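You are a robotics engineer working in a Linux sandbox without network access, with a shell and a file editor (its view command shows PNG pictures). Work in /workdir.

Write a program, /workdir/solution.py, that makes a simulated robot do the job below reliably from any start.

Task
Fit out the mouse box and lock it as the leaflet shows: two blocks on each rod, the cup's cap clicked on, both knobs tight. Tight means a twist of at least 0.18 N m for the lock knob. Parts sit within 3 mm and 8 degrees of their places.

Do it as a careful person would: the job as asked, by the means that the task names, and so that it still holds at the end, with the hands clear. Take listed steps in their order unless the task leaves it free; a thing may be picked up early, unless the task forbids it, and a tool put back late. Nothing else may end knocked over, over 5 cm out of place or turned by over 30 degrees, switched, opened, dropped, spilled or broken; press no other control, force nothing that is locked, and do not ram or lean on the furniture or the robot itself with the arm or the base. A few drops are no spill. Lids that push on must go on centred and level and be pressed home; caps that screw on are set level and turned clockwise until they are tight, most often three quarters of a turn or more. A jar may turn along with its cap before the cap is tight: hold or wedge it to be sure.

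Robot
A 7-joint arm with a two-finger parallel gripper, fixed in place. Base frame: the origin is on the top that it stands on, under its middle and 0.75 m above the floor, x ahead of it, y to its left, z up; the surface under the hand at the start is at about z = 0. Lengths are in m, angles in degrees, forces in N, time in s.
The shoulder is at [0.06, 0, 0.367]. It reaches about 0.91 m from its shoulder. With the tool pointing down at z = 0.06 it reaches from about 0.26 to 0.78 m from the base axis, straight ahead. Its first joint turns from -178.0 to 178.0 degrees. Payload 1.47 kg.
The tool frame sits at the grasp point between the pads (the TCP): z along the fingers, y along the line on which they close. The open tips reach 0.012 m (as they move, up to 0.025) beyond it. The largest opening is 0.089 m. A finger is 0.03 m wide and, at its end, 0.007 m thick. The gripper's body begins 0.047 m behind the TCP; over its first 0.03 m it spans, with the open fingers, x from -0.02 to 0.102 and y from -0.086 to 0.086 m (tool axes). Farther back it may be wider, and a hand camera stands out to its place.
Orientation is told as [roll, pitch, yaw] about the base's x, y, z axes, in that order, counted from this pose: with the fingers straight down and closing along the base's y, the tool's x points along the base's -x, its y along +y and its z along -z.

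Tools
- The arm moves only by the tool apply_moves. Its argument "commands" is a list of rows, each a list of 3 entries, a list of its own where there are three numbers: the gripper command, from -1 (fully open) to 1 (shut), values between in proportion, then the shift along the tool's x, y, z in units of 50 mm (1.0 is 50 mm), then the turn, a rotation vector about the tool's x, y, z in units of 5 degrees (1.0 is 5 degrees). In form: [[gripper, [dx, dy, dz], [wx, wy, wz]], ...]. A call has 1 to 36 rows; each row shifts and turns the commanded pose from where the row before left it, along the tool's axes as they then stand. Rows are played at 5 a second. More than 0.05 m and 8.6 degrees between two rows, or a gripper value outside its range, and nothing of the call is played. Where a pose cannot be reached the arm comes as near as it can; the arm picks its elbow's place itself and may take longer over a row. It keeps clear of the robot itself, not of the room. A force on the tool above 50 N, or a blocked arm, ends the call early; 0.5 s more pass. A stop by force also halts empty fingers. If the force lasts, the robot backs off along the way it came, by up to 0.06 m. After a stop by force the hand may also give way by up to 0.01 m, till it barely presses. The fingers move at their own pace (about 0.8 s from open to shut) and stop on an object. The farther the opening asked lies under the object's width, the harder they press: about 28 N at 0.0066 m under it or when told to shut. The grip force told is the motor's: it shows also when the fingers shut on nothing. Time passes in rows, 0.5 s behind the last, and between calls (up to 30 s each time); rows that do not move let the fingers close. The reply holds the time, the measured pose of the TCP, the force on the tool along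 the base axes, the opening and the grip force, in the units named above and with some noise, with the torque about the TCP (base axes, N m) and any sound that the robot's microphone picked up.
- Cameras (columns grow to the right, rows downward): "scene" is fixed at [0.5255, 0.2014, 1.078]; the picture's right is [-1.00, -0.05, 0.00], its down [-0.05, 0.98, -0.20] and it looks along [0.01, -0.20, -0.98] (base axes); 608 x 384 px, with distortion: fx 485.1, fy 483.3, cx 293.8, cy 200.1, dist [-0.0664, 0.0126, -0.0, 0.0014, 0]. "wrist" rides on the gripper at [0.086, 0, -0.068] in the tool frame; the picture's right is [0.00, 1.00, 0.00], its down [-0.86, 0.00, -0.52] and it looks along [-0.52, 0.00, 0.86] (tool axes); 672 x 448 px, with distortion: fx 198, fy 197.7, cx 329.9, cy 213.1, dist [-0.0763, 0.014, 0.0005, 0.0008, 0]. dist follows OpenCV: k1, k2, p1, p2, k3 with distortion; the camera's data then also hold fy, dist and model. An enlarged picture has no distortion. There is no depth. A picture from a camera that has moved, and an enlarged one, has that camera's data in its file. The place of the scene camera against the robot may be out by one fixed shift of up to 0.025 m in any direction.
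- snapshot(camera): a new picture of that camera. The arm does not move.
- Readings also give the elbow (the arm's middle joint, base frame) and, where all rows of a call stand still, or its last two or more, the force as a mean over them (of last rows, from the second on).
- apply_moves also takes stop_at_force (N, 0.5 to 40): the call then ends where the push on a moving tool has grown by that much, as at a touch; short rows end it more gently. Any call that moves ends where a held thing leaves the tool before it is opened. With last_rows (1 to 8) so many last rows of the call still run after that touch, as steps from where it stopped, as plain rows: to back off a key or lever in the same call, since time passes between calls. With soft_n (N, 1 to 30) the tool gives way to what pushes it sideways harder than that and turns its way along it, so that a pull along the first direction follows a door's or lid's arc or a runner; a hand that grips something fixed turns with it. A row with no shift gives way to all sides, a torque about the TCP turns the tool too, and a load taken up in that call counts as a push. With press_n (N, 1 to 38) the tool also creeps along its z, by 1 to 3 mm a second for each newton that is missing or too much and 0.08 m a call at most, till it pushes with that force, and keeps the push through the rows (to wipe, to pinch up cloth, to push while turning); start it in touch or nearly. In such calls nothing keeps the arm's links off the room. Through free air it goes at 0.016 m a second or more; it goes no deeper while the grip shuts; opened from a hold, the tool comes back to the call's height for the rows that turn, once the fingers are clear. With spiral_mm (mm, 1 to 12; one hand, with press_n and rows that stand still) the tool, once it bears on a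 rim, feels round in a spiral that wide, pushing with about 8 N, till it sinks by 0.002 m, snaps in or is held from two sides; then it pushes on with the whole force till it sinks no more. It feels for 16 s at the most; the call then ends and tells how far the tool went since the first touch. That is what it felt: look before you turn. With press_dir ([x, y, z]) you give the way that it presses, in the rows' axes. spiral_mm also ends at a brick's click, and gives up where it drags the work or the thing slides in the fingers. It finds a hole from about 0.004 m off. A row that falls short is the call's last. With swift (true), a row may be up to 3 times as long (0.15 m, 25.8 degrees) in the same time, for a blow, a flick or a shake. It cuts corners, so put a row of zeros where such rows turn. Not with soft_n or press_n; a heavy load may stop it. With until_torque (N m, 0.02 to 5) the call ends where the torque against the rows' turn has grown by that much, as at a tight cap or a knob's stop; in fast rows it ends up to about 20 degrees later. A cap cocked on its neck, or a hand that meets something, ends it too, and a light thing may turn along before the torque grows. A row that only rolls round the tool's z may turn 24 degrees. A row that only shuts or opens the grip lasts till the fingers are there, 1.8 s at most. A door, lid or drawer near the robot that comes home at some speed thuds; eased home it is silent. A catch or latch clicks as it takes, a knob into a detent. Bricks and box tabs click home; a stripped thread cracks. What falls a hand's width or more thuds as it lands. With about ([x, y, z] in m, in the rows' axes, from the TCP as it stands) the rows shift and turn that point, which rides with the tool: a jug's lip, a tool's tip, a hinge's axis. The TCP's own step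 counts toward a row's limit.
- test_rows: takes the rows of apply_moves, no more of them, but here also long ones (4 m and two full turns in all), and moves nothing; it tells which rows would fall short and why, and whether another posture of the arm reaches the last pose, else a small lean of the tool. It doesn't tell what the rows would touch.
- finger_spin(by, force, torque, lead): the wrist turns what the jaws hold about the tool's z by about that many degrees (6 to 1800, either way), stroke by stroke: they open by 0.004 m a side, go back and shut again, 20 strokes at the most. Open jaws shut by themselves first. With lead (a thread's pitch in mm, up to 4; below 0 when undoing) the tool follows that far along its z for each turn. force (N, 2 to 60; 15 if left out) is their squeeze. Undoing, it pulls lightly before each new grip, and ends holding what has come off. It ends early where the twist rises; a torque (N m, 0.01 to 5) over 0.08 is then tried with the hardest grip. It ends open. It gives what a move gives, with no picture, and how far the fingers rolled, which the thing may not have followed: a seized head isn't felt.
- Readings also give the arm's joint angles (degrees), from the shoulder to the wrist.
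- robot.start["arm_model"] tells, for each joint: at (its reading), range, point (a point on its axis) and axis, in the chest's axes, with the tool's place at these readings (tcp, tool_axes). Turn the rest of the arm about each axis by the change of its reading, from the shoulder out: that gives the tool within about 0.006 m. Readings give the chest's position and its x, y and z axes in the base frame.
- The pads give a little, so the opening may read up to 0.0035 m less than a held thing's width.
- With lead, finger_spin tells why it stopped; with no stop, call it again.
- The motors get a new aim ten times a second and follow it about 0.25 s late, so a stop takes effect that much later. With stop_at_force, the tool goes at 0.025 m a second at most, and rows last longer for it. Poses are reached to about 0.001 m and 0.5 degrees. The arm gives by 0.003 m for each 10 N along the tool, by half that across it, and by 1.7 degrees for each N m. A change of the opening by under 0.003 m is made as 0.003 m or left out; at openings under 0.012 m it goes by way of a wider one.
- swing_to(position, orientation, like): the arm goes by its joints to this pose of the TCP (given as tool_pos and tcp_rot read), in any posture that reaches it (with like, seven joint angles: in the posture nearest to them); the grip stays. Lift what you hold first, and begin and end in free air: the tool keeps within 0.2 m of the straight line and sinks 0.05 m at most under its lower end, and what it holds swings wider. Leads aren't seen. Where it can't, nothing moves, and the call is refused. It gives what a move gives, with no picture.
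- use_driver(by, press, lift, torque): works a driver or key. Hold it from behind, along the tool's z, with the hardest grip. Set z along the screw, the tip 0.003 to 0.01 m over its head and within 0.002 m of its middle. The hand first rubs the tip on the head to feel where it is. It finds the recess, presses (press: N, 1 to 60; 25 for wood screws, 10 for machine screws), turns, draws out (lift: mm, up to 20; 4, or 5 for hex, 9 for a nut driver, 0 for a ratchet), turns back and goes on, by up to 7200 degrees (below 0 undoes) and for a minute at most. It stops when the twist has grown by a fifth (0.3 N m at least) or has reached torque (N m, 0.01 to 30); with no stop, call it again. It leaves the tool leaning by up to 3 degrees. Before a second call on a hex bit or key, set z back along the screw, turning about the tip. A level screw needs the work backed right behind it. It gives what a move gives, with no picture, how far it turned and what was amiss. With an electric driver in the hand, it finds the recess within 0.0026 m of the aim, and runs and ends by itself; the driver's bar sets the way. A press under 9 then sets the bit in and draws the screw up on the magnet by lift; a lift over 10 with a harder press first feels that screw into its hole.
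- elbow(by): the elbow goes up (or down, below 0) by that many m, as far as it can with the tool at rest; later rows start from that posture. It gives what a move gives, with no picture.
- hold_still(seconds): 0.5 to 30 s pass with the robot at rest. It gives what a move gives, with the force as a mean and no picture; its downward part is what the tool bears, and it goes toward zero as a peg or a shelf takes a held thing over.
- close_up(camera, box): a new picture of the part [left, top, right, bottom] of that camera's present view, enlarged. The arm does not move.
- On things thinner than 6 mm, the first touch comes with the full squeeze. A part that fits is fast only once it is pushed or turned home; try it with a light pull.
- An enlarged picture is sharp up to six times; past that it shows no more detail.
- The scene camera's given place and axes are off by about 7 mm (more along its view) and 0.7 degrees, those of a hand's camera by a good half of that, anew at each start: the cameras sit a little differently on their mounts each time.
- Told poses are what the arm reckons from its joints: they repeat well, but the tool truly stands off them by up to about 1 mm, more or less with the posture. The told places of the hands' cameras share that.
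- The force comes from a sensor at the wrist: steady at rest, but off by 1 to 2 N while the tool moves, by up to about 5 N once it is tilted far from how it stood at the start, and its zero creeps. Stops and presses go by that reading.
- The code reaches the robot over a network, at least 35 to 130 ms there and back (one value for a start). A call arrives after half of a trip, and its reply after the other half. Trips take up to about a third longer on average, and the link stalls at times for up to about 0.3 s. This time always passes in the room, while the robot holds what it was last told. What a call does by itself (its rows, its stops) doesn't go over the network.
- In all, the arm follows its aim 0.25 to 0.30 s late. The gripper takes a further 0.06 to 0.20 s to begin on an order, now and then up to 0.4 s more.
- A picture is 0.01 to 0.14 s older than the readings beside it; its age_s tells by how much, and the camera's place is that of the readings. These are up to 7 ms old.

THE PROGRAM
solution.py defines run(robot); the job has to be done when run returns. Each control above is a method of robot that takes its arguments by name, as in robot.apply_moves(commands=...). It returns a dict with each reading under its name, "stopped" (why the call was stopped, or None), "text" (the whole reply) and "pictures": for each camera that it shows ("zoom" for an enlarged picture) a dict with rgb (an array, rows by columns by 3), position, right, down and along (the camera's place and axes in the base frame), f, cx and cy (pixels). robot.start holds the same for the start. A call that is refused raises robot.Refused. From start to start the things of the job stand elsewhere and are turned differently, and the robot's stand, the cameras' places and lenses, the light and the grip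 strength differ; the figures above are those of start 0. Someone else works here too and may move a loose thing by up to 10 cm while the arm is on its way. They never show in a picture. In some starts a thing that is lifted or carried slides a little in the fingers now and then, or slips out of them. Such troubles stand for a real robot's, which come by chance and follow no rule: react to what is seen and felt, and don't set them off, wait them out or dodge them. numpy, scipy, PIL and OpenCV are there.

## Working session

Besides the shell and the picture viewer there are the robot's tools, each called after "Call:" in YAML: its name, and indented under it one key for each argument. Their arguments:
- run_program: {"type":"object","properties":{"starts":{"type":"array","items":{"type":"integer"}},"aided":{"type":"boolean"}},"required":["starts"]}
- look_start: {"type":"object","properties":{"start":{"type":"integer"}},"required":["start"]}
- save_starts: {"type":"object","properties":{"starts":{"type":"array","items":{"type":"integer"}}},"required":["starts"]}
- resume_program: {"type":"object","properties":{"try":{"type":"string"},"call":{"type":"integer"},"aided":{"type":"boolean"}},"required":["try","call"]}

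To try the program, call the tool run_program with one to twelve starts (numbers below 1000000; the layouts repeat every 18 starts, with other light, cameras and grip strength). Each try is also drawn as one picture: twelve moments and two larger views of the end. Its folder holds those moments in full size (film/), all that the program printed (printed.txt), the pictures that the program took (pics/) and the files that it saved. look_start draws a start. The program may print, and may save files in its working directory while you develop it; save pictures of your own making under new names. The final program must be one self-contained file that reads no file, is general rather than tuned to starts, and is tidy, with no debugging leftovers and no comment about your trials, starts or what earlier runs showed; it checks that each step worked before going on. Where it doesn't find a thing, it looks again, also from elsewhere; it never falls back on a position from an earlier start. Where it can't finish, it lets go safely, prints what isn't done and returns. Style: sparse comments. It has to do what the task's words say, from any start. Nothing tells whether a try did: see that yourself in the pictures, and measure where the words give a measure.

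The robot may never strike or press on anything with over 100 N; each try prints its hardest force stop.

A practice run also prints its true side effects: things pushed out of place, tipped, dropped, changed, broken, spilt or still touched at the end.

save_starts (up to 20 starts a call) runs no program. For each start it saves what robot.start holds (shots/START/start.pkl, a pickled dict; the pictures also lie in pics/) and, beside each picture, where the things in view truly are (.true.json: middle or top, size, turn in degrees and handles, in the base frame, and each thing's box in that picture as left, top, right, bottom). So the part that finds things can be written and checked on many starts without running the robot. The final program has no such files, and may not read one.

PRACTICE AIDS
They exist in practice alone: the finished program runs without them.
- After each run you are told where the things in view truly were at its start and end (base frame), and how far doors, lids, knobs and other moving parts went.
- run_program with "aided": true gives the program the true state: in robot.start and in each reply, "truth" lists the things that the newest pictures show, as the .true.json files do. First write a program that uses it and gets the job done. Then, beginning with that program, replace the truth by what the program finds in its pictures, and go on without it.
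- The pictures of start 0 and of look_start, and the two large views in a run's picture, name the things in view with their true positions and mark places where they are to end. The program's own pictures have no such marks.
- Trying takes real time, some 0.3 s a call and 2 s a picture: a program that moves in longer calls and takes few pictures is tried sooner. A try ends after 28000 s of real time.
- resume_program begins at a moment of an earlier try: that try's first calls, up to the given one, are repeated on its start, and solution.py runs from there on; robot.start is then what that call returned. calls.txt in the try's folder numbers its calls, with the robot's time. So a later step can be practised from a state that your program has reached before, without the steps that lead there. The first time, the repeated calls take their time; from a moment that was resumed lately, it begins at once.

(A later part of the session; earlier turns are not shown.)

Call:
run_program:
  starts: [94,95,96,97,98,99]
  aided: true

```text
start 94: the program ran to its end; ended at 246 s after 187 calls; force stops 0; side effects: none; picture: runs/041_start94/film.png
truly, at the start (base frame, m): baffle middle [0.433, 0.454, 0.03], turned -135.0 degrees; bait block middle [0.316, 0.193, 0.013], turned -140.0 degrees; bait block middle [0.414, 0.497, 0.013], turned -159.0 degrees; baffle middle [0.345, 0.366, 0.03], turned -135.0 degrees; bait rod middle [0.378, 0.081, 0.029], turned -135.0 degrees; bait block middle [0.35, 0.152, 0.013], turned 137.0 degrees; bait block middle [0.368, 0.438, 0.013], turned 107.0 degrees; lure cup middle [0.25, 0.313, 0.018], turned -135.0 degrees; box lid middle [0.651, 0.509, 0.017], turned -45.0 degrees; lock knob middle [0.286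, 0.045, 0.014], turned 78.0 degrees; lock knob middle [0.239, 0.122, 0.014], turned -135.0 degrees; vented cap middle [0.212, 0.219, 0.01], turned -135.0 degrees
truly, at the end (base frame, m): baffle middle [0.433, 0.454, 0.03], turned -135.0 degrees; bait rod middle [0.562, 0.329, 0.055], turned -115.0 degrees; bait block middle [0.316, 0.193, 0.013], turned -140.0 degrees; bait block middle [0.414, 0.497, 0.013], turned -159.0 degrees; baffle middle [0.345, 0.366, 0.03], turned -135.0 degrees; bait rod middle [0.47, 0.237, 0.055], turned -165.0 degrees; bait block middle [0.35, 0.152, 0.013], turned 137.0 degrees; bait block middle [0.368, 0.438, 0.013], turned 107.0 degrees; lure cup middle [0.25, 0.313, 0.018], turned -135.0 degrees; box lid middle [0.651, 0.509, 0.017], turned -45.0 degrees; lock knob middle [0.286, 0.045, 0.014], turned 78.0 degrees; lock knob middle [0.239, 0.122, 0.014], turned -135.0 degrees; vented cap middle [0.212, 0.219, 0.01], turned -135.0 degrees; mouse box middle [0.495, 0.304, 0.051], turned -135.0 degrees; mouse box kit board middle [0.463, 0.336, 0.01], turned -135.0 degrees; leaflet middle [0.491, -0.032, 0.133], turned -135.0 degrees
truly, parts that move: blue cold water paddle turns from 0 (shut) to 20 (open) degrees: -0 at the start, -0 to -0 on the way, -0 at the end; red hot water paddle turns from 0 (shut) to 20 (open) degrees: -0 at the start, -0 to -0 on the way, -0 at the end
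[78] INJECT stood at [-153.4  -92.1   29. ] 
[78] the rod slipped out
[104] the rod slipped out
[145] INJECT stood at [-220.  -100.2   29. ] slant only
[145] the rod slipped out
[187] The box is fitted out and locked.
calls 187 pics 47 cpu 44 rss 338

start 95: the program ran to its end; ended at 212 s after 166 calls; force stops 0; side effects: none; picture: runs/041_start95/film.png
truly, at the start (base frame, m): baffle middle [0.433, 0.454, 0.03], turned -135.0 degrees; bait rod middle [0.417, 0.12, 0.029], turned -135.0 degrees; bait block middle [0.378, 0.186, 0.013], turned -9.0 degrees; bait block middle [0.234, 0.296, 0.013], turned 177.0 degrees; baffle middle [0.345, 0.366, 0.03], turned -135.0 degrees; bait rod middle [0.378, 0.081, 0.029], turned -135.0 degrees; bait block middle [0.327, 0.122, 0.013], turned -135.0 degrees; bait block middle [0.298, 0.17, 0.013], turned -77.0 degrees; lure cup middle [0.269, 0.254, 0.018], turned -115.0 degrees; box lid middle [0.678, 0.477, 0.017], turned -44.0 degrees; lock knob middle [0.269, 0.038, 0.014], turned -95.0 degrees; lock knob middle [0.239, 0.122, 0.014], turned -135.0 degrees; vented cap middle [0.222, 0.191, 0.01], turned -58.0 degrees; mouse box middle [0.495, 0.304, 0.051], turned -135.0 degrees; mouse box kit board middle [0.463, 0.336, 0.01], turned -135.0 degrees; leaflet middle [0.491, -0.032, 0.133], turned -135.0 degrees
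truly, at the end (base frame, m): baffle middle [0.433, 0.454, 0.03], turned -135.0 degrees; bait rod middle [0.562, 0.329, 0.055], turned -124.0 degrees; bait block middle [0.378, 0.186, 0.013], turned -9.0 degrees; bait block middle [0.234, 0.296, 0.013], turned 177.0 degrees; baffle middle [0.345, 0.366, 0.03], turned -135.0 degrees; bait rod middle [0.47, 0.237, 0.055], turned -114.0 degrees; bait block middle [0.327, 0.122, 0.013], turned -135.0 degrees; bait block middle [0.298, 0.17, 0.013], turned -77.0 degrees; lure cup middle [0.269, 0.254, 0.018], turned -115.0 degrees; box lid middle [0.678, 0.477, 0.017], turned -44.0 degrees; lock knob middle [0.269, 0.038, 0.014], turned -95.0 degrees; lock knob middle [0.239, 0.122, 0.014], turned -135.0 degrees; vented cap middle [0.222, 0.191, 0.01], turned -58.0 degrees; mouse box middle [0.495, 0.304, 0.051], turned -135.0 degrees; mouse box kit board middle [0.463, 0.336, 0.01], turned -135.0 degrees; leaflet middle [0.491, -0.032, 0.133], turned -135.0 degrees
truly, parts that move: blue cold water paddle turns from 0 (shut) to 20 (open) degrees: -0 at the start, -0 to -0 on the way, -0 at the end; red hot water paddle turns from 0 (shut) to 20 (open) degrees: -0 at the start, -0 to -0 on the way, -0 at the end; spray bottle trigger turns from 0 (shut) to 20 (open) degrees: -0 at the start, -0 to -0 on the way, -0 at the end
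[78] INJECT stood at [-200.9  -61.4   29. ] 
[78] the rod slipped out
[132] INJECT stood at [-224.   -98.4   29. ] slant only
[132] the rod slipped out
[166] The box is fitted out and locked.
calls 166 pics 38 cpu 29 rss 340

start 96: the program ran to its end; ended at 213 s after 167 calls; force stops 0; side effects: none; picture: runs/041_start96/film.png
truly, at the start (base frame, m): baffle middle [0.627, 0.015, 0.03], turned 180.0 degrees; bait rod middle [0.38, -0.21, 0.029], turned 180.0 degrees; bait block middle [0.38, -0.145, 0.013], turned 180.0 degrees; bait block middle [0.703, 0.024, 0.013], turned 13.0 degrees; baffle middle [0.503, 0.015, 0.03], turned 180.0 degrees; bait rod middle [0.325, -0.21, 0.029], turned 180.0 degrees; bait block middle [0.333, 0.069, 0.013], turned 19.0 degrees; bait block middle [0.318, -0.083, 0.013], turned 180.0 degrees; lure cup middle [0.544, 0.063, 0.018], turned 37.0 degrees; box lid middle [0.82, -0.1, 0.017], turned -90.0 degrees; lock knob middle [0.266, -0.169, 0.014], turned 124.0 degrees; lock knob middle [0.255, -0.083, 0.014], turned 180.0 degrees; vented cap middle [0.305, 0.005, 0.01], turned 180.0 degrees; leaflet middle [0.325, -0.37, 0.133], turned 180.0 degrees; blue cold water paddle middle [0.648, -0.45, 0.2], turned to -0.0 degrees (shut 0.0, open 20.0); mouse box middle [0.565, -0.135, 0.051], turned 180.0 degrees
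truly, at the end (base frame, m): baffle middle [0.627, 0.015, 0.03], turned 180.0 degrees; bait rod middle [0.63, -0.165, 0.055], turned -170.0 degrees; bait block middle [0.38, -0.145, 0.013], turned 180.0 degrees; bait block middle [0.703, 0.024, 0.013], turned 13.0 degrees; baffle middle [0.503, 0.015, 0.03], turned 180.0 degrees; bait rod middle [0.5, -0.165, 0.055], turned -160.0 degrees; bait block middle [0.333, 0.069, 0.013], turned 19.0 degrees; bait block middle [0.318, -0.083, 0.013], turned 180.0 degrees; lure cup middle [0.544, 0.063, 0.018], turned 37.0 degrees; box lid middle [0.82, -0.1, 0.017], turned -90.0 degrees; lock knob middle [0.266, -0.169, 0.014], turned 124.0 degrees; lock knob middle [0.255, -0.083, 0.014], turned 180.0 degrees; vented cap middle [0.305, 0.005, 0.01], turned 180.0 degrees; mouse box middle [0.565, -0.135, 0.051], turned 180.0 degrees; mouse box kit board middle [0.565, -0.09, 0.01], turned 180.0 degrees; leaflet middle [0.325, -0.37, 0.133], turned 180.0 degrees
truly, parts that move: blue cold water paddle turns from 0 (shut) to 20 (open) degrees: -0 at the start, -0 to -0 on the way, -0 at the end; red hot water paddle turns from 0 (shut) to 20 (open) degrees: -0 at the start, -0 to -0 on the way, -0 at the end; spray bottle trigger turns from 0 (shut) to 20 (open) degrees: -0 at the start, -0 to -0 on the way, -0 at the end
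[79] INJECT stood at [-166.   -63.7   29. ] 
[79] the rod slipped out
[132] INJECT stood at [-240.1  -93.9   29. ] slant only
[132] the rod slipped out
[167] The box is fitted out and locked.
calls 167 pics 38 cpu 29 rss 350

start 97: the program ran to its end; ended at 218 s after 164 calls; force stops 0; side effects: none; picture: runs/041_start97/film.png
truly, at the start (base frame, m): baffle middle [0.627, 0.015, 0.03], turned 180.0 degrees; bait rod middle [0.38, -0.21, 0.029], turned 180.0 degrees; bait block middle [0.396, -0.083, 0.013], turned 129.0 degrees; bait block middle [0.478, -0.019, 0.013], turned 79.0 degrees; baffle middle [0.503, 0.015, 0.03], turned 180.0 degrees; bait rod middle [0.325, -0.21, 0.029], turned 180.0 degrees; bait block middle [0.318, -0.145, 0.013], turned 180.0 degrees; bait block middle [0.355, 0.028, 0.013], turned -128.0 degrees; lure cup middle [0.517, 0.056, 0.018], turned -52.0 degrees; box lid middle [0.82, -0.1, 0.017], turned -90.0 degrees; lock knob middle [0.25, -0.132, 0.014], turned -168.0 degrees; lock knob middle [0.255, -0.083, 0.014], turned 180.0 degrees; vented cap middle [0.295, -0.027, 0.01], turned -86.0 degrees; leaflet middle [0.325, -0.37, 0.133], turned 180.0 degrees; old toothbrush middle [0.09, -0.18, 0.008], turned -176.0 degrees; blue cold water paddle middle [0.648, -0.45, 0.2], turned to -0.0 degrees (shut 0.0, open 20.0)
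truly, at the end (base frame, m): baffle middle [0.627, 0.015, 0.03], turned 180.0 degrees; bait rod middle [0.63, -0.166, 0.055], turned -163.0 degrees; bait block middle [0.396, -0.083, 0.013], turned 129.0 degrees; bait block middle [0.478, -0.019, 0.013], turned 79.0 degrees; baffle middle [0.503, 0.015, 0.03], turned 180.0 degrees; bait rod middle [0.5, -0.165, 0.055], turned -160.0 degrees; bait block middle [0.404, -0.152, 0.013], turned 175.0 degrees; bait block middle [0.355, 0.028, 0.013], turned -128.0 degrees; lure cup middle [0.517, 0.056, 0.018], turned -52.0 degrees; box lid middle [0.82, -0.1, 0.017], turned -90.0 degrees; lock knob middle [0.25, -0.132, 0.014], turned -168.0 degrees; lock knob middle [0.255, -0.083, 0.014], turned 180.0 degrees; vented cap middle [0.295, -0.027, 0.01], turned -86.0 degrees; mouse box middle [0.565, -0.135, 0.051], turned 180.0 degrees; mouse box kit board middle [0.565, -0.09, 0.01], turned 180.0 degrees; leaflet middle [0.325, -0.37, 0.133], turned 180.0 degrees
truly, parts that move: blue cold water paddle turns from 0 (shut) to 20 (open) degrees: -0 at the start, -0 to -0 on the way, -0 at the end; red hot water paddle turns from 0 (shut) to 20 (open) degrees: -0 at the start, -0 to -0 on the way, -0 at the end
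[79] INJECT stood at [-202.9  -69.    29. ] 
[79] the rod slipped out
[132] INJECT stood at [-278.7 -105.1   29. ] slant only
[132] the rod slipped out
[164] The box is fitted out and locked.
calls 164 pics 38 cpu 29 rss 338

start 98: the program ran to its end; ended at 229 s after 178 calls; force stops 0; side effects: none; picture: runs/041_start98/film.png
truly, at the start (base frame, m): baffle middle [0.433, 0.454, 0.03], turned -135.0 degrees; bait rod middle [0.417, 0.12, 0.029], turned -135.0 degrees; bait block middle [0.208, 0.286, 0.013], turned 117.0 degrees; bait block middle [0.349, 0.186, 0.013], turned -21.0 degrees; baffle middle [0.345, 0.366, 0.03], turned -135.0 degrees; bait rod middle [0.378, 0.081, 0.029], turned -135.0 degrees; bait block middle [0.327, 0.122, 0.013], turned -135.0 degrees; bait block middle [0.269, 0.204, 0.013], turned -17.0 degrees; lure cup middle [0.26, 0.311, 0.018], turned -29.0 degrees; box lid middle [0.65, 0.509, 0.017], turned -45.0 degrees; lock knob middle [0.308, 0.069, 0.014], turned -102.0 degrees; lock knob middle [0.26, 0.109, 0.014], turned 122.0 degrees; vented cap middle [0.212, 0.219, 0.01], turned -135.0 degrees; mouse box kit board middle [0.463, 0.336, 0.01], turned -135.0 degrees
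truly, at the end (base frame, m): baffle middle [0.433, 0.454, 0.03], turned -135.0 degrees; bait rod middle [0.562, 0.329, 0.055], turned -117.0 degrees; bait block middle [0.208, 0.286, 0.013], turned 117.0 degrees; bait block middle [0.349, 0.186, 0.013], turned -21.0 degrees; baffle middle [0.345, 0.366, 0.03], turned -135.0 degrees; bait rod middle [0.47, 0.237, 0.055], turned -114.0 degrees; bait block middle [0.327, 0.122, 0.013], turned -135.0 degrees; bait block middle [0.269, 0.204, 0.013], turned -17.0 degrees; lure cup middle [0.26, 0.311, 0.018], turned -29.0 degrees; box lid middle [0.65, 0.509, 0.017], turned -45.0 degrees; lock knob middle [0.308, 0.069, 0.014], turned -102.0 degrees; lock knob middle [0.26, 0.109, 0.014], turned 122.0 degrees; vented cap middle [0.212, 0.219, 0.01], turned -135.0 degrees; mouse box middle [0.495, 0.304, 0.051], turned -135.0 degrees; mouse box kit board middle [0.463, 0.336, 0.01], turned -135.0 degrees; leaflet middle [0.491, -0.032, 0.133], turned -135.0 degrees
truly, parts that move: blue cold water paddle turns from 0 (shut) to 20 (open) degrees: -0 at the start, -0 to -0 on the way, -0 at the end; red hot water paddle turns from 0 (shut) to 20 (open) degrees: -0 at the start, -0 to -0 on the way, -0 at the end
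[82] INJECT stood at [-165.3  -92.    29. ] 
[82] the rod slipped out
[144] INJECT stood at [-193.4  -93.1   29. ] slant only
[144] the rod slipped out
[178] The box is fitted out and locked.
calls 178 pics 42 cpu 33 rss 342

start 99: the program ran to its end; ended at 270 s after 193 calls; force stops 0; side effects: none; picture: runs/041_start99/film.png
truly, at the start (base frame, m): baffle middle [0.433, 0.454, 0.03], turned -135.0 degrees; bait block middle [0.387, 0.159, 0.013], turned -127.0 degrees; bait block middle [0.223, 0.31, 0.013], turned 39.0 degrees; baffle middle [0.345, 0.366, 0.03], turned -135.0 degrees; bait rod middle [0.378, 0.081, 0.029], turned -135.0 degrees; bait block middle [0.322, 0.132, 0.013], turned -168.0 degrees; bait block middle [0.284, 0.166, 0.013], turned -135.0 degrees; lure cup middle [0.284, 0.245, 0.018], turned 138.0 degrees; box lid middle [0.662, 0.546, 0.017], turned -50.0 degrees; lock knob middle [0.281, 0.042, 0.014], turned -37.0 degrees; lock knob middle [0.239, 0.122, 0.014], turned -135.0 degrees; vented cap middle [0.212, 0.219, 0.01], turned -135.0 degrees
truly, at the end (base frame, m): baffle middle [0.433, 0.454, 0.03], turned -135.0 degrees; bait rod middle [0.562, 0.329, 0.055], turned -117.0 degrees; bait block middle [0.387, 0.159, 0.013], turned -127.0 degrees; bait block middle [0.223, 0.31, 0.013], turned 39.0 degrees; baffle middle [0.345, 0.366, 0.03], turned -135.0 degrees; bait rod middle [0.47, 0.237, 0.055], turned -175.0 degrees; bait block middle [0.322, 0.132, 0.013], turned -168.0 degrees; bait block middle [0.284, 0.166, 0.013], turned -135.0 degrees; lure cup middle [0.284, 0.245, 0.018], turned 138.0 degrees; box lid middle [0.662, 0.546, 0.017], turned -50.0 degrees; lock knob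 middle [0.281, 0.042, 0.014], turned -37.0 degrees; lock knob middle [0.239, 0.122, 0.014], turned -135.0 degrees; vented cap middle [0.212, 0.219, 0.01], turned -135.0 degrees; mouse box middle [0.495, 0.304, 0.051], turned -135.0 degrees; mouse box kit board middle [0.463, 0.336, 0.01], turned -135.0 degrees; leaflet middle [0.491, -0.032, 0.133], turned -135.0 degrees
truly, parts that move: blue cold water paddle turns from 0 (shut) to 20 (open) degrees: -0 at the start, -0 to -0 on the way, -0 at the end; red hot water paddle turns from 0 (shut) to 20 (open) degrees: -0 at the start, -0 to -0 on the way, -0 at the end
[79] INJECT stood at [-204.1 -116.3   29. ] 
[79] the rod slipped out
[133] INJECT stood at [-217.1 -113.    29. ] slant only
[133] the rod slipped out
[193] The box is fitted out and locked.
calls 193 pics 47 cpu 41 rss 346
```

```bash
cd /workdir; for s in 94 95 96 97 98 99; do echo == $s; grep -h "INJECT\|inspect ->\|PRINT\|reachable ->\|set_down ->" runs/041_start$s/log.txt | cut -c1-150; done
```

```text
== 94
 57   15   reachable -> cost 0.0 to [ 65.  -30.1  55. ] w 6 in hand [ 0.   0.  30.7] lean 0 open 18/18
 60   15   reachable -> cost 0.0 to [ 65.  -30.1  55. ] w 6 in hand [ 0.   0.  30.7] lean 0 open 18/18
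 78   15  INJECT stood at [-153.4  -92.1   29. ]
 78   15  PRINT the rod slipped out
 90   21   inspect -> 0.86 rod [-153.6  -92.    29. ] tilt 0.0 err [-0.5 -0.7  0.7] tilt 0
 91   21   reachable -> cost 0.0 to [ 65.  -30.1  55. ] w 6 in hand [ 0.   0.  30.7] lean 0 open 18/18
104   22  PRINT the rod slipped out
116   28   inspect -> 0.25 rod [229.4  -6.8  11.9] tilt 90.0 err [470.2  67.4 -16.4] tilt 0
125   32   inspect -> 0.89 rod [ 64.6 -30.2  54.9] tilt 0.0 err [-0.2 -1.   0.6] tilt 0
126   32   reachable -> cost 0.1 to [-64.9 -30.3  54.9] w 6 in hand [ 0.   0.  30.7] lean 0 open 18/18
129   33   reachable -> cost 0.1 to [-64.9 -30.3  54.9] w 6 in hand [ 0.   0.  30.7] lean 0 open 18/18
145   33  INJECT stood at [-220.  -100.2   29. ]
145   33  PRINT the rod slipped out
157   38   inspect -> 0.60 rod [-219.6  -99.3   29. ] tilt 0.0 err [-0.  -1.   0.7] tilt 0
166   43   inspect -> 0.73 rod [-219.7  -99.3   29. ] tilt 0.0 err [-0.1 -1.1  0.7] tilt 0
167   43   reachable -> cost 0.1 to [-64.9 -30.3  54.9] w 6 in hand [ 0.   0.  30.7] lean 0 open 18/18
181   44   set_down -> True off [ 0.5  0.4 -0.5]
187   44  PRINT The box is fitted out and locked.
== 95
 57   14   reachable -> cost 0.0 to [ 65. -30.  55.] w 6 in hand [ 0.   0.  30.7] lean 0 open 18/18
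 60   15   reachable -> cost 0.0 to [ 65. -30.  55.] w 6 in hand [ 0.   0.  30.7] lean 0 open 18/18
 78   15  INJECT stood at [-200.9  -61.4   29. ]
 78   15  PRINT the rod slipped out
 90   21   inspect -> 0.81 rod [-200.8  -61.    29. ] tilt 0.0 err [-1.5  0.6  0.3] tilt 0
 91   21   reachable -> cost 0.0 to [ 65. -30.  55.] w 6 in hand [ 0.   0.  30.7] lean 0 open 18/18
106   21   set_down -> True off [ 0.6  0.  -0.1]
111   22   reachable -> cost 0.1 to [-64.8 -30.2  54.8] w 6 in hand [ 0.   0.  30.7] lean 0 open 18/18
114   22   reachable -> cost 0.1 to [-64.8 -30.2  54.8] w 6 in hand [ 0.   0.  30.7] lean 0 open 18/18
132   22  INJECT stood at [-224.   -98.4   29. ]
132   22  PRINT the rod slipped out
144   28   inspect -> 0.70 rod [-223.3  -97.2   29. ] tilt 0.0 err [-1.4  1.1  0.3] tilt 0
145   28   reachable -> cost 0.0 to [-64.8 -30.2  54.8] w 6 in hand [ 0.   0.  30.7] lean 0 open 18/18
160   29   set_down -> True off [-0.2 -0.3 -0.5]
166   29  PRINT The box is fitted out and locked.
== 96
 58   15   reachable -> cost 0.0 to [ 65.  -30.   55.1] w 6 in hand [ 0.   0.  30.7] lean 0 open 18/18
 61   15   reachable -> cost 0.0 to [ 65.  -30.   55.1] w 6 in hand [ 0.   0.  30.7] lean 0 open 18/18
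 79   16  INJECT stood at [-166.   -63.7   29. ]
 79   16  PRINT the rod slipped out
 91   22   inspect -> 0.88 rod [-165.4  -64.9   29. ] tilt 0.0 err [-0.2 -0.7  0.4] tilt 0
 92   22   reachable -> cost 0.0 to [ 65.  -30.   55.1] w 6 in hand [ 0.   0.  30.7] lean 0 open 18/18
106   22   set_down -> True off [-0.2  0.4  0.6]
111   23   reachable -> cost 0.0 to [-65.5 -30.2  54.8] w 6 in hand [ 0.   0.  30.7] lean 0 open 18/18
114   23   reachable -> cost 0.0 to [-65.5 -30.2  54.8] w 6 in hand [ 0.   0.  30.7] lean 0 open 18/18
132   23  INJECT stood at [-240.1  -93.9   29. ]
132   23  PRINT the rod slipped out
144   28   inspect -> 0.80 rod [-238.9  -94.6   29. ] tilt 0.0 err [-0.5 -0.7  0.4] tilt 0
145   29   reachable -> cost 0.0 to [-65.5 -30.2  54.8] w 6 in hand [ 0.   0.  30.7] lean 0 open 18/18
161   29   set_down -> True off [-1.1 -0.   0.1]
167   29  PRINT The box is fitted out and locked.
== 97
 58   15   reachable -> cost 0.0 to [ 65. -30.  55.] w 6 in hand [ 0.   0.  30.7] lean 0 open 18/18
 61   15   reachable -> cost 0.0 to [ 65. -30.  55.] w 6 in hand [ 0.   0.  30.7] lean 0 open 18/18
 79   15  INJECT stood at [-202.9  -69.    29. ]
 79   15  PRINT the rod slipped out
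 91   21   inspect -> 0.86 rod [-203.4  -66.9   29. ] tilt 0.0 err [ 0.  -1.4 -0. ] tilt 0
 92   21   reachable -> cost 0.0 to [ 65. -30.  55.] w 6 in hand [ 0.   0.  30.7] lean 0 open 18/18
106   22   set_down -> True off [0.4 0.2 0.7]
111   22   reachable -> cost 0.0 to [-65.2 -30.5  54.8] w 6 in hand [ 0.   0.  30.7] lean 0 open 18/18
114   23   reachable -> cost 0.0 to [-65.2 -30.5  54.8] w 6 in hand [ 0.   0.  30.7] lean 0 open 18/18
132   23  INJECT stood at [-278.7 -105.1   29. ]
132   23  PRINT the rod slipped out
144   28   inspect -> 0.78 rod [-277.6 -104.2   29. ] tilt 0.0 err [-0.3 -1.6  0. ] tilt 0
145   28   reachable -> cost 0.1 to [-65.2 -30.5  54.8] w 6 in hand [ 0.   0.  30.7] lean 0 open 18/18
158   29   set_down -> True off [ 0.1 -0.2  0.1]
164   29  PRINT The box is fitted out and locked.
== 98
 61   15   reachable -> cost 0.0 to [ 65. -30.  55.] w 6 in hand [ 0.   0.  30.7] lean 0 open 18/18
 64   15   reachable -> cost 0.0 to [ 65. -30.  55.] w 6 in hand [ 0.   0.  30.7] lean 0 open 18/18
 82   15  INJECT stood at [-165.3  -92.    29. ]
 82   15  PRINT the rod slipped out
 94   20   inspect -> -0.07 rod [-108.8   40.2   31. ] tilt 90.0 err [ 55.8 130.    2.4] tilt 0
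103   25   inspect -> 0.82 rod [-165.1  -91.3   29. ] tilt 0.0 err [-0.5 -1.5  0.4] tilt 0
104   25   reachable -> cost 0.0 to [ 65. -30.  55.] w 6 in hand [ 0.   0.  30.7] lean 0 open 18/18
118   26   set_down -> True off [-0.  -0.2 -0.6]
123   26   reachable -> cost 0.1 to [-65.2 -30.5  54.9] w 6 in hand [ 0.   0.  30.7] lean 0 open 18/18
126   26   reachable -> cost 0.1 to [-65.2 -30.5  54.9] w 6 in hand [ 0.   0.  30.7] lean 0 open 18/18
144   27  INJECT stood at [-193.4  -93.1   29. ]
144   27  PRINT the rod slipped out
156   32   inspect -> 0.78 rod [-193.7  -94.1   29. ] tilt 0.0 err [-0.8 -1.4  0.4] tilt 0
157   32   reachable -> cost 0.0 to [-65.2 -30.5  54.9] w 6 in hand [ 0.   0.  30.7] lean 0 open 18/18
172   33   set_down -> True off [-0.1 -0.1  0.2]
178   33  PRINT The box is fitted out and locked.
== 99
 58   14   reachable -> cost 0.0 to [ 65. -30.  55.] w 6 in hand [ 0.   0.  30.7] lean 0 open 18/18
 61   15   reachable -> cost 0.0 to [ 65. -30.  55.] w 6 in hand [ 0.   0.  30.7] lean 0 open 18/18
 79   15  INJECT stood at [-204.1 -116.3   29. ]
 79   15  PRINT the rod slipped out
 91   21   inspect -> 0.64 rod [-203.3 -115.7   29. ] tilt 0.0 err [-0.1  0.7  0.3] tilt 0
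 92   21   reachable -> cost 0.0 to [ 65. -30.  55.] w 6 in hand [ 0.   0.  30.7] lean 0 open 18/18
107   22   set_down -> True off [ 0.1 -0.4  0. ]
112   22   reachable -> cost 0.1 to [-65.  -30.3  54.8] w 6 in hand [ 0.   0.  30.7] lean 0 open 18/18
115   23   reachable -> cost 0.1 to [-65.  -30.3  54.8] w 6 in hand [ 0.   0.  30.7] lean 0 open 18/18
133   23  INJECT stood at [-217.1 -113.    29. ]
133   23  PRINT the rod slipped out
145   28   inspect -> 0.27 rod [-255.4 -139.2    9.1] tilt 75.0 err [-38.8 -26.3 -19.6] tilt 0
154   32   inspect -> 0.05 rod [-191.6  -29.1   29. ] tilt 0.0 err [25.1 83.9  0.3] tilt 0
163   36   inspect -> 0.57 rod [-217.3 -112.7   29. ] tilt 0.0 err [-0.7  0.3  0.2] tilt 0
172   41   inspect -> 0.72 rod [-217.4 -112.3   29. ] tilt 0.0 err [-0.8  0.6  0.3] tilt 0
173   41   reachable -> cost 0.1 to [-65.  -30.3  54.8] w 6 in hand [ 0.   0.  30.7] lean 0 open 18/18
187   41   set_down -> True off [ 0.4 -0.3  0.3]
193   41  PRINT The box is fitted out and locked.
```

```bash
cd /workdir; cat dev/src/10_geometry.py dev/src/20_models.py
```

```text
"""Fits out the mouse box and locks it.

Poses are 4x4 matrices in the bench frame: its origin lies on the table under the box, x runs along
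the box toward the lid, y toward the baffles' holders. Lengths are in m, angles in degrees.
"""
import contextlib
import functools
import itertools
from dataclasses import dataclass, replace

import cv2
import numpy as np
from scipy.optimize import least_squares
from scipy.spatial.transform import Rotation

MM = 0.001
EX, EY, UP = np.eye(3)
TOOL_DOWN = np.diag([-1.0, 1.0, -1.0])


class Trouble(Exception):
    """A step did not work; another look and another try may mend it."""


class Lost(Trouble):
    """A part has to be looked for. axis is the way that its top last pointed, if that counts."""

    def __init__(self, message, kind, near, axis=(0, 0, 0)):
        super().__init__(message)
        self.kind, self.near, self.axis = kind, near, axis


class Missing(Trouble):
    """A part was looked for everywhere in vain."""


# ---------------------------------------------------------------- geometry

def turn(vector):
    return Rotation.from_rotvec(vector, degrees=True).as_matrix()


def turn_vector(R):
    return Rotation.from_matrix(R).as_rotvec(degrees=True)


def unit(v):
    return v / (np.linalg.norm(v, axis=-1, keepdims=True) + 1e-12)


def dot(a, b):
    return (a * b).sum(-1)


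def across(v, direction):
    """The part of v that is square to a unit direction."""
    return v - dot(v, direction)[..., None] * direction


def angle(a, b):
    return np.degrees(np.arccos(np.clip(dot(unit(a), unit(b)), -1, 1)))


def apart(a, b):
    """The distance between points as seen from above."""
    return np.linalg.norm(np.subtract(a, b)[..., :2], axis=-1)


def swing(a, b):
    """The least rotation that takes direction a to direction b."""
    return turn(unit(np.cross(a, b)) * angle(a, b))


def rigid(R=np.eye(3), at=(0, 0, 0)):
    T = np.eye(4)
    T[:3, :3], T[:3, 3] = R, at
    return T


def inverse(T):
    return rigid(T[:3, :3].T, -T[:3, :3].T @ T[:3, 3])


def apply(T, points):
    return np.asarray(points) @ T[:3, :3].T + T[:3, 3]


def carried(points, poses):
    """Some points at each of many poses."""
    return points @ poses[:, :3, :3].transpose(0, 2, 1) + poses[:, None, :3, 3]


def moved(T, shift=(0, 0, 0), R=np.eye(3)):
    """T shifted, and turned about its own origin, along the outer frame's axes."""
    return rigid(R @ T[:3, :3], T[:3, 3] + shift)


def line(start, goal, step, degrees=7):
    """Poses from start (left out) to goal in even steps."""
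    shift, by = goal[:3, 3] - start[:3, 3], turn_vector(goal[:3, :3] @ start[:3, :3].T)
    count = max(1, int(np.ceil(max(np.linalg.norm(shift) / step, np.linalg.norm(by) / degrees))))
    return [moved(start, shift * t, turn(by * t)) for t in np.arange(1, count + 1) / count]


def grid(*axes):
    return np.stack(np.meshgrid(*axes, indexing='ij'), -1).reshape(-1, len(axes))


def span(low, high, step):
    return np.linspace(low, high, int(np.ceil((high - low) / step - 1e-6)) + 1)


def slab(x0, x1, y0, y1, z, step=0.7 * MM):
    return grid(span(x0, x1, step), span(y0, y1, step), [z])


def disc(x, y, z, radius, step=0.7 * MM):
    points = slab(-radius, radius, -radius, radius, z, step)
    return points[np.hypot(points[:, 0], points[:, 1]) <= radius] + [x, y, 0]


def skin(low, high, step):
    """Points on the six faces of a cuboid."""
    axes = [span(a, b, step) for a, b in zip(low, high)]
    return np.vstack([grid(*[a[[0, -1]] if j == i else a for j, a in enumerate(axes)]) for i in range(3)])


def wires(low, high, step):
    """Points on the twelve edges of a cuboid."""
    axes = [span(a, b, step) for a, b in zip(low, high)]
    return np.vstack([grid(*[a if j == i else a[[0, -1]] for j, a in enumerate(axes)]) for i in range(3)])


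def circle(x, y, z, radius, count=48):
    """An edge: rows of point, tangent and the direction from which it can be seen."""
    a = np.arange(count) * 2 * np.pi / count
    c, s, zero = np.cos(a), np.sin(a), np.zeros(count)
    return np.c_[x + radius * c, y + radius * s, z + zero, -s, c, zero, zero, zero, zero + np.sign(z)]


def rectangle(x0, x1, y0, y1, z, step):
    corners = np.array([[x0, y0, z], [x1, y0, z], [x1, y1, z], [x0, y1, z]])
    rows = []
    for a, b in zip(corners, np.roll(corners, -1, 0)):
        count = max(2, round(np.linalg.norm(b - a) / step))
        rows += [[*(a + (b - a) * (i + 0.5) / count), *unit(b - a), 0, 0, np.sign(z)] for i in range(count)]
    return np.array(rows)


# ---------------------------------------------------------------- the kit

BOARD, BOARD_TOP = (-0.35, 0.35, -0.125, 0.215), 0.005
FLOOR, RIM = 0.031, 0.081
SLOT_X, SLOT_Y = 0.0648, 0.012
SOCKET_X, SOCKET_Y, SOCKET_TOP = 0.065, -0.030, 0.043
RING_Y, RING_TOP = -0.035, 0.039
STUD_X, STUD_TOP = 0.120, 0.097
LABEL = (-0.075, 0.075, 0.021, 0.0635)
HANDLE = (-0.035, -0.0065, 0.002), (0.035, 0.0065, 0.022)


@dataclass
class Pinch:
    """Two opposite faces to grip. In its frame the fingers close along y, on a patch of x and z."""
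    frame: np.ndarray
    width: float
    patch: tuple
    bite: float
    pitches: range
    lowest: float = -1.0


@dataclass(eq=False)
class Kind:
    """A model: convex pieces for the silhouette, marks for other edges, and a sketch and coloured core for searching."""
    name: str
    size: np.ndarray
    cloud: np.ndarray
    pieces: tuple = ()
    marks: np.ndarray = None
    sketch: np.ndarray = None
    core: np.ndarray = None
    colour: str = None
    pinches: tuple = ()
    round: bool = False
    either_way_up: bool = False
    sure: float = 0.5  # the share of its edges that must match
    rests: tuple = (0, 90)  # the tilts at which it rests on level ground

    def hull(self):
        return np.vstack(self.pieces)

    def symmetries(self):
        spins = range(0, 360, 10 if self.round else 180 if self.either_way_up else 360)
        flips = (0, 180) if self.either_way_up else (0,)
        return np.array([turn(spin * UP) @ turn(flip * EY) for flip in flips for spin in spins])


@dataclass(eq=False)
class Body:
    kind: Kind
    pose: np.ndarray

    @property
    def at(self):
        return self.pose[:3, 3]

    @property
    def axis(self):
        flipped = self.kind.either_way_up and self.pose[2, 2] < 0
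        return self.pose[:3, 2] * (-1 if flipped else 1)

    @property
    def top(self):
        return self.at + self.axis * self.kind.size[2] / 2

    @property
    def tilt(self):
        return angle(self.axis, UP)

    @property
    def cloud(self):
        return apply(self.pose, self.kind.cloud)

    @property
    def hull(self):
        return apply(self.pose, self.kind.hull)


def alike(a, b, distance, degrees):
    """Whether two bodies of one kind lie the same way."""
    turns = a.pose[:3, :3].T @ b.pose[:3, :3] @ a.kind.symmetries
    misses = angle(turns[..., 2], UP) if a.kind.round else np.linalg.norm(turn_vector(turns), axis=1)
    return np.linalg.norm(a.at - b.at) < distance and misses.min() < degrees


def round_kind(name, profiles, rings, bite=0, either_way_up=False, **more):
    """profiles: radius and height (mm) of the corners of each convex piece; rings: those of the circles on its faces."""
    profiles, rings = [np.array(profile) * MM for profile in profiles], np.array(rings) * MM
    if either_way_up:
        profiles, rings = [np.vstack([profile, profile * [1, -1]]) for profile in profiles], np.vstack([rings, rings * [1, -1]])
    (r, h), cloud = abs(np.vstack(profiles)).max(0), []
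    for radius, heights in ((profile[:, 0].max(), profile[:, 1]) for profile in profiles):
        cloud += [circle(0, 0, z, radius, int(radius * 9000))[:, :3] for z in span(heights.min(), heights.max(), 0.7 * MM)]
        cloud += [disc(0, 0, z, radius) for z in (heights.min(), heights.max())]
    pieces = tuple(np.vstack([circle(0, 0, z, radius)[:, :3] for radius, z in profile]) for profile in profiles)
    marks = np.vstack([circle(0, 0, z, radius, max(28, 12 + int(2 * radius / MM))) for radius, z in rings])
    wall = profiles[0][profiles[0][:, 0] == r, 1]
    step = (3 * np.pi * r + 2 * np.ptp(wall)) / 36
    near, far = (circle(0, 0, z, r, int(2 * np.pi * r / step))[:, :6] for z in (wall.max(), wall.min()))
    sides = grid([-r, r], [0], span(wall.min(), wall.max(), step), [0], [0], [1])
    sketch = np.pad(np.vstack([near, far[far[:, 1] > 0], sides]), ((0, 0), (0, 1)), constant_values=1)
    core = np.vstack([np.eye(3), -np.eye(3)]) * [r, r, h] * 0.7
    if h > 3 * r:  # a slender thing's sides must not run on past its ends
        beyond = h + np.array([4, 8, 12]) * MM
        sketch = np.vstack([sketch, grid([-r, r], [0], np.r_[beyond, -beyond], [0], [0], [1], [-1.5])])
        core = np.outer(np.linspace(-0.85, 0.85, 7), h * UP)
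    face = 0.7 * profiles[-1][:, 0].max()
    pitches = range(-90, 91, 10) if either_way_up else range(-180, 180, 10)
    pinches = (Pinch(np.eye(3), 2 * r, (0, wall.min(), wall.max()), bite * MM, pitches),
               *(Pinch(turn(s * EX), 2 * h, (face, -face, face), r, range(1)) for s in (90, -90)))
    return Kind(name, 2 * np.array([r, r, h]), np.vstack(cloud), pieces, marks, sketch, core, pinches=pinches,
                round=True, either_way_up=either_way_up, **more)


def baffle_kind():
    half = np.array([42, 2, 24.5]) * MM
    x, y, z = half
    hull = np.vstack([grid(*zip(-h, h)) for h in half - np.array([(0, 0, 2.5), (2.5, 1.3, 0)]) * MM])
    sketch = rectangle(-x, x, -z, z, 1, 7 * MM)[:, [0, 6, 1, 3, 5, 4, 8]]
    core = grid(np.linspace(-0.9 * x, 0.9 * x, 5), [0], [-0.85 * z, 0, 0.85 * z])
    pitches = range(-90, 91, 10)
    pinches = (Pinch(np.eye(3), 2 * y, (x, -z, z), 0.018, pitches), Pinch(turn(90 * UP), 2 * x, (y, -z, z), 0.018, pitches),
               Pinch(turn(90 * EX), 2 * z, (x, -y, y), 0.004, range(-30, 31, 10)))
    return Kind('baffle', 2 * half, skin(-half, half, 0.7 * MM), (hull,), np.zeros((0, 9)), sketch, core, 'orange', pinches,
                either_way_up=True)


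def lid_kind():
    half = np.array([132, 72, 2]) * MM
    (x, y, z), (hx, hy, top) = half, HANDLE[1]
    cloud = np.vstack([skin(-half, half, 0.7 * MM), skin(*HANDLE, 0.7 * MM)])
    marks = np.vstack([rectangle(*LABEL, z + 0.6 * MM, 5 * MM)] + [circle(s * STUD_X, 0, z, 3.8 * MM, 16) for s in (1, -1)])
    sketch = np.vstack([rectangle(-x, x, -y, y, z, 0.025), rectangle(*LABEL, z, 0.02)])[:, [0, 1, 2, 3, 4, 5, 8]]
    core = grid(np.linspace(-0.07, 0.07, 8), [0.025, 0.061], [z])
    pinches = tuple(Pinch(turn(heading * UP), 2 * long, (short, z, top), 0.012, range(-50, 51, 5), z + 3 * MM)
                    for heading, long, short in ((90, hx, hy), (270, hx, hy), (0, hy, hx), (180, hy, hx)))
    return Kind('lid', 2 * half, cloud, (grid(*zip(-half, half)),), marks, sketch, core, 'yellow', pinches, sure=0.72, rests=(0,))


def box_kind():
    clouds = [slab(-0.135, 0.135, -0.075, 0.075, 0.028), slab(-0.11, 0.11, -0.07, 0.07, FLOOR)]
    marks = [rectangle(-0.1097, 0.1097, -0.0698, 0.0698, RIM, 4 * MM), rectangle(-0.1072, 0.1072, -0.0673, 0.0673, RIM, 6 * MM),
             circle(0, RING_Y, RING_TOP, 0.0201, 40)]
    clouds += [circle(0, RING_Y, RING_TOP, r * MM, 200)[:, :3] for r in (18.3, 19, 19.8)]
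    for s in (1, -1):
        blocks = [(0.1075, 0.11, -0.07, 0.07), (0, 0.11, 0.0675, 0.07), (0, 0.11, -0.07, -0.0675), (0.11, 0.13, -0.01, 0.01),
                  (0.019, 0.0285, 0.007, 0.0176), (0.101, 0.108, 0.007, 0.0176)]
        clouds += [slab(*block, RIM) * [s, 1, 1] for block in blocks]
        clouds += [disc(s * SOCKET_X, SOCKET_Y, SOCKET_TOP, 0.008)]
        marks += [circle(s * SOCKET_X, SOCKET_Y, SOCKET_TOP, r, 24) for r in (0.008, 0.0049)]
        marks += [circle(s * STUD_X, 0, STUD_TOP, 0.002, 12), rectangle(s * 0.019, s * 0.022, 0.007, 0.0176, 0.0805, 2 * MM)]
    return Kind('box', np.array([0.27, 0.15, STUD_TOP]), np.vstack(clouds), marks=np.vstack(marks))


BOX, BAFFLE, LID = box_kind(), baffle_kind(), lid_kind()
ROD = round_kind('rod', [[(2, 24), (3, 23)]], [(2, 24)], 17, True, sure=0.42)
BLOCK = round_kind('block', [[(13.5, 8), (14.07, 7.5)]], [(14.05, 7.8), (3.75, 6.7)], 12, True, colour='teal')
CUP = round_kind('cup', [[(16.8, 13), (17.1, 12.4), (17.1, -12.2), (16.6, -13)]], [(17.05, 12.9), (14.4, 12.7), (16.4, -13)], 14,
                 rests=(0, 90, 180))
CAP = round_kind('cap', [[(19.2, 5), (19.95, 4.2), (19.95, -4.6), (19.5, -5)]], [(18.9, 5), (17.4, -4.6)], 7,
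                 colour='red', rests=(0, 90, 180))
KNOB = round_kind('knob', [[(13.55, 8.5), (14, 8), (14, -3), (13.55, -3.5)], [(8, -3.5), (8, -8.5)]],
                  [(14, 8.5), (3.25, 8.5), (7.8, -8.5), (3.25, -7.5)], 10, colour='yellow', rests=(0, 90, 180))
STUD = round_kind('stud', [[(2, 8), (3, 7), (3, -8)]], [(2, 8)])
ROD_HOLDER = round_kind('rod holder', [[(8, 7.5), (8.5, 7), (8.5, -7.5)]], [(8.3, 7.3), (4.6, 7.5)])
ROD_HOLDER.sketch = np.vstack([ROD_HOLDER.sketch, ROD.sketch[ROD.sketch[:, 2] > -8 * MM] + np.eye(7)[2] * 16.5 * MM])
BAFFLE_HOLDER = Kind('baffle holder', np.array([0.06, 0.017, 0.014]), slab(-0.03, 0.03, -0.0085, 0.0085, 0.007),
                     (grid([-0.03, 0.03], [-0.0085, 0.0085], [-0.007, 0.007]),))
LOOKALIKES = {CUP: rigid(turn(180 * EX)), CAP: rigid(turn(180 * EX)), KNOB: rigid(turn(180 * EX), 0.005 * UP),
              LID: rigid(turn(180 * UP), sum(LABEL[2:]) * EY)}
HOLDERS = {ROD: ROD_HOLDER, BAFFLE: BAFFLE_HOLDER}


@dataclass(eq=False)
class Seat:
    """A place for a part. It goes in over the last `entry` m, onto `guide`, and may stand `proud` till it is driven home."""
    kind: Kind
    pose: np.ndarray
    entry: float = 0.0
    guide: Kind = None
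    proud: float = 0.0
    headings: tuple = (0,)  # the turns about the vertical that will do as well

    @property
    def at(self):
        return self.pose[:3, 3]

    def holds(self, body):
        near = apart(body.at, self.at) <= 3 * MM and -3 * MM < body.at[2] - self.at[2] < self.proud + 3 * MM
        return body.kind is self.kind and near and alike(self, body, np.inf, 7)


def leaflet():
    """The seats in the box's frame, in the order of the leaflet's steps."""
    def seat(kind, x, y, foot, *more):
        return Seat(kind, rigid(at=(x, y, foot + kind.size[2] / 2)), *more)

    sides = (1, -1)
    return [*(seat(BAFFLE, s * SLOT_X, SLOT_Y, FLOOR, RIM - FLOOR) for s in sides),
            *(seat(ROD, s * SOCKET_X, SOCKET_Y, FLOOR, SOCKET_TOP - FLOOR) for s in sides),
            *(seat(BLOCK, s * SOCKET_X, SOCKET_Y, foot, FLOOR + ROD.size[2] - foot, ROD)
              for foot in (SOCKET_TOP, SOCKET_TOP + BLOCK.size[2]) for s in sides),
            seat(CUP, 0, RING_Y, FLOOR, RING_TOP - FLOOR), seat(CAP, 0, RING_Y, 0.0505, 0.007, CUP, 0.003),
            seat(LID, 0, 0, RIM, STUD_TOP - RIM),
            *(seat(KNOB, s * STUD_X, 0, RIM + LID.size[2], 0.012, STUD, 0.006) for s in sides)]


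def on_board(points, margin=0.0):
    return (abs(points[..., 0]) < BOARD[1] + margin) & (points[..., 1] > BOARD[2] - margin) & (points[..., 1] < BOARD[3] + margin)


class Relief:
    """A height map of the bench and what stands on it."""
    LOW, SHAPE = np.array([-0.7, -0.45]), (1250, 900)

    def __init__(self, heights):
        self.heights = heights
        self.widened = {0: heights}

    @classmethod
    def level(cls, height):
        return cls(np.full(cls.SHAPE, height, np.float32))

    @classmethod
    def bare(cls, base):
        """Table and board, the robot's stand, and a bank for all that stands behind the board."""
        x, y = (np.float32(cells * MM + low) for cells, low in zip(np.ogrid[:cls.SHAPE[0], :cls.SHAPE[1]], cls.LOW))
        sx, sy = (a * x + b * y + c for a, b, _, c in inverse(base)[:2])
        heights = BOARD_TOP * ((x > BOARD[0]) & (x < BOARD[1]) & (y > BOARD[2]) & (y < BOARD[3]))
        heights = np.maximum(heights, np.clip((BOARD[2] - 0.011 - y) * 2, 0, 0.28))
        heights = np.maximum(heights, 0.1 * ((abs(sx) < 0.14) & (sy > -0.13) & (sy < 0.215)))
        return cls(heights.astype(np.float32))

    def cells(self, points):
        i = ((points[..., 0] - self.LOW[0]) / MM + 0.5).astype(int).clip(0, self.SHAPE[0] - 1)
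        j = ((points[..., 1] - self.LOW[1]) / MM + 0.5).astype(int).clip(0, self.SHAPE[1] - 1)
        return i * self.SHAPE[1] + j

    def plus(self, clouds):
        heights = self.heights.copy()
        for points in clouds:
            np.maximum.at(heights.ravel(), self.cells(points), points[:, 2].astype(np.float32))
        return Relief(heights)

    def under(self, points, margin=0):
        """The greatest height within so many mm of each point."""
        if margin not in self.widened:
            self.widened[margin] = cv2.dilate(self.heights, np.ones((2 * margin + 1,) * 2, np.uint8))
        return self.widened[margin].ravel()[self.cells(points)]

    def shortfall(self, points, margin=0):
        """How far a set of points has to rise to be clear."""
        return (self.under(points, margin) - points[..., 2]).max(-1)

    def hides(self, points, eye):
        rays = points[:, None] + unit(eye - points)[:, None] * np.arange(0.004, 0.12, 0.0015)[:, None]
        return self.shortfall(rays) > 1.2 * MM


# ---------------------------------------------------------------- the hand

FULL_GAP = 0.0889
FINGER = np.array([  # half width, inner and outer face from the pad, start and end behind the tip
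    [16, 0, 7, 0, 38], [9, 0, 12.5, 8, 40], [15, 3, 17, 38, 65], [12, 17, 24, 44, 65], [12, 24, 31, 51, 70],
    [7, 31, 51, 56, 85]]) * MM
PALM = np.array([[(-28, -51, -90), (28, 51, -47)], [(-54, -48, -135), (38, 48, -78)], [(-48, -48, -300), (48, 48, -135)]]) * MM
CAMERA_HOUSING = np.array([(61, -18, -108), (112, 18, -58)]) * MM


def tip_reach(gap):
    """How far the fingertips stand beyond the tool frame; they swing on 55 mm links."""
    return np.sqrt(0.055 ** 2 - (gap / 2 - 0.009) ** 2) - 0.030


def hand_cuboids(gap):
    tip, cuboids = tip_reach(gap), []
    for (x, y0, y1, h0, h1), side in itertools.product(FINGER, (1, -1)):
        y0, y1 = sorted([side * (gap / 2 + y0), side * (gap / 2 + y1)])
        cuboids.append([(-x, y0, tip - h1), (x, y1, tip - h0)])
    return np.concatenate([cuboids, PALM])


@functools.cache
def hand_points(gap):
    """Points on the hand's surface in the tool frame, from the fingertips back."""
    cuboids = [*hand_cuboids(gap), CAMERA_HOUSING]
    steps = [3.6] * 2 + [5] * (2 * len(FINGER) - 2) + [11, 18, 30, 12]
    points = np.vstack([skin(*cuboid, step * MM) for cuboid, step in zip(cuboids, steps)]
                       + [wires(*cuboid, 4.5 * MM) for cuboid in (*PALM[:2], CAMERA_HOUSING)])
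    points = points[np.argsort(-points[:, 2], kind='stable')]
    # the corners of the fingertips are rounded
    centre = np.array([0.012, 0, tip_reach(gap) - 0.004])
    beyond = (abs(points) * [1, 0, 0] + points * [0, 0, 1] - centre)
    corner = (beyond[:, 0] > 0) & (beyond[:, 2] > 0)
    excess = beyond[corner] - unit(beyond[corner]) * np.minimum(np.linalg.norm(beyond[corner], axis=1), 0.004)[:, None]
    points[corner] -= excess * np.c_[np.sign(points[corner, 0]), np.ones((corner.sum(), 2))]
    return points


def hand_hides(points, eye, gap):
    """Which points the hand hides from the eye; all in the tool frame."""
    cuboids = hand_cuboids(gap)[:-1]
    ray = points - eye + 1e-9
    t = (cuboids[:, :, None] - eye) / ray
    enter, leave = t.min(1).max(-1), t.max(1).min(-1)
    return ((enter < leave) & (enter < 0.98) & (leave > 0)).any(0)
```

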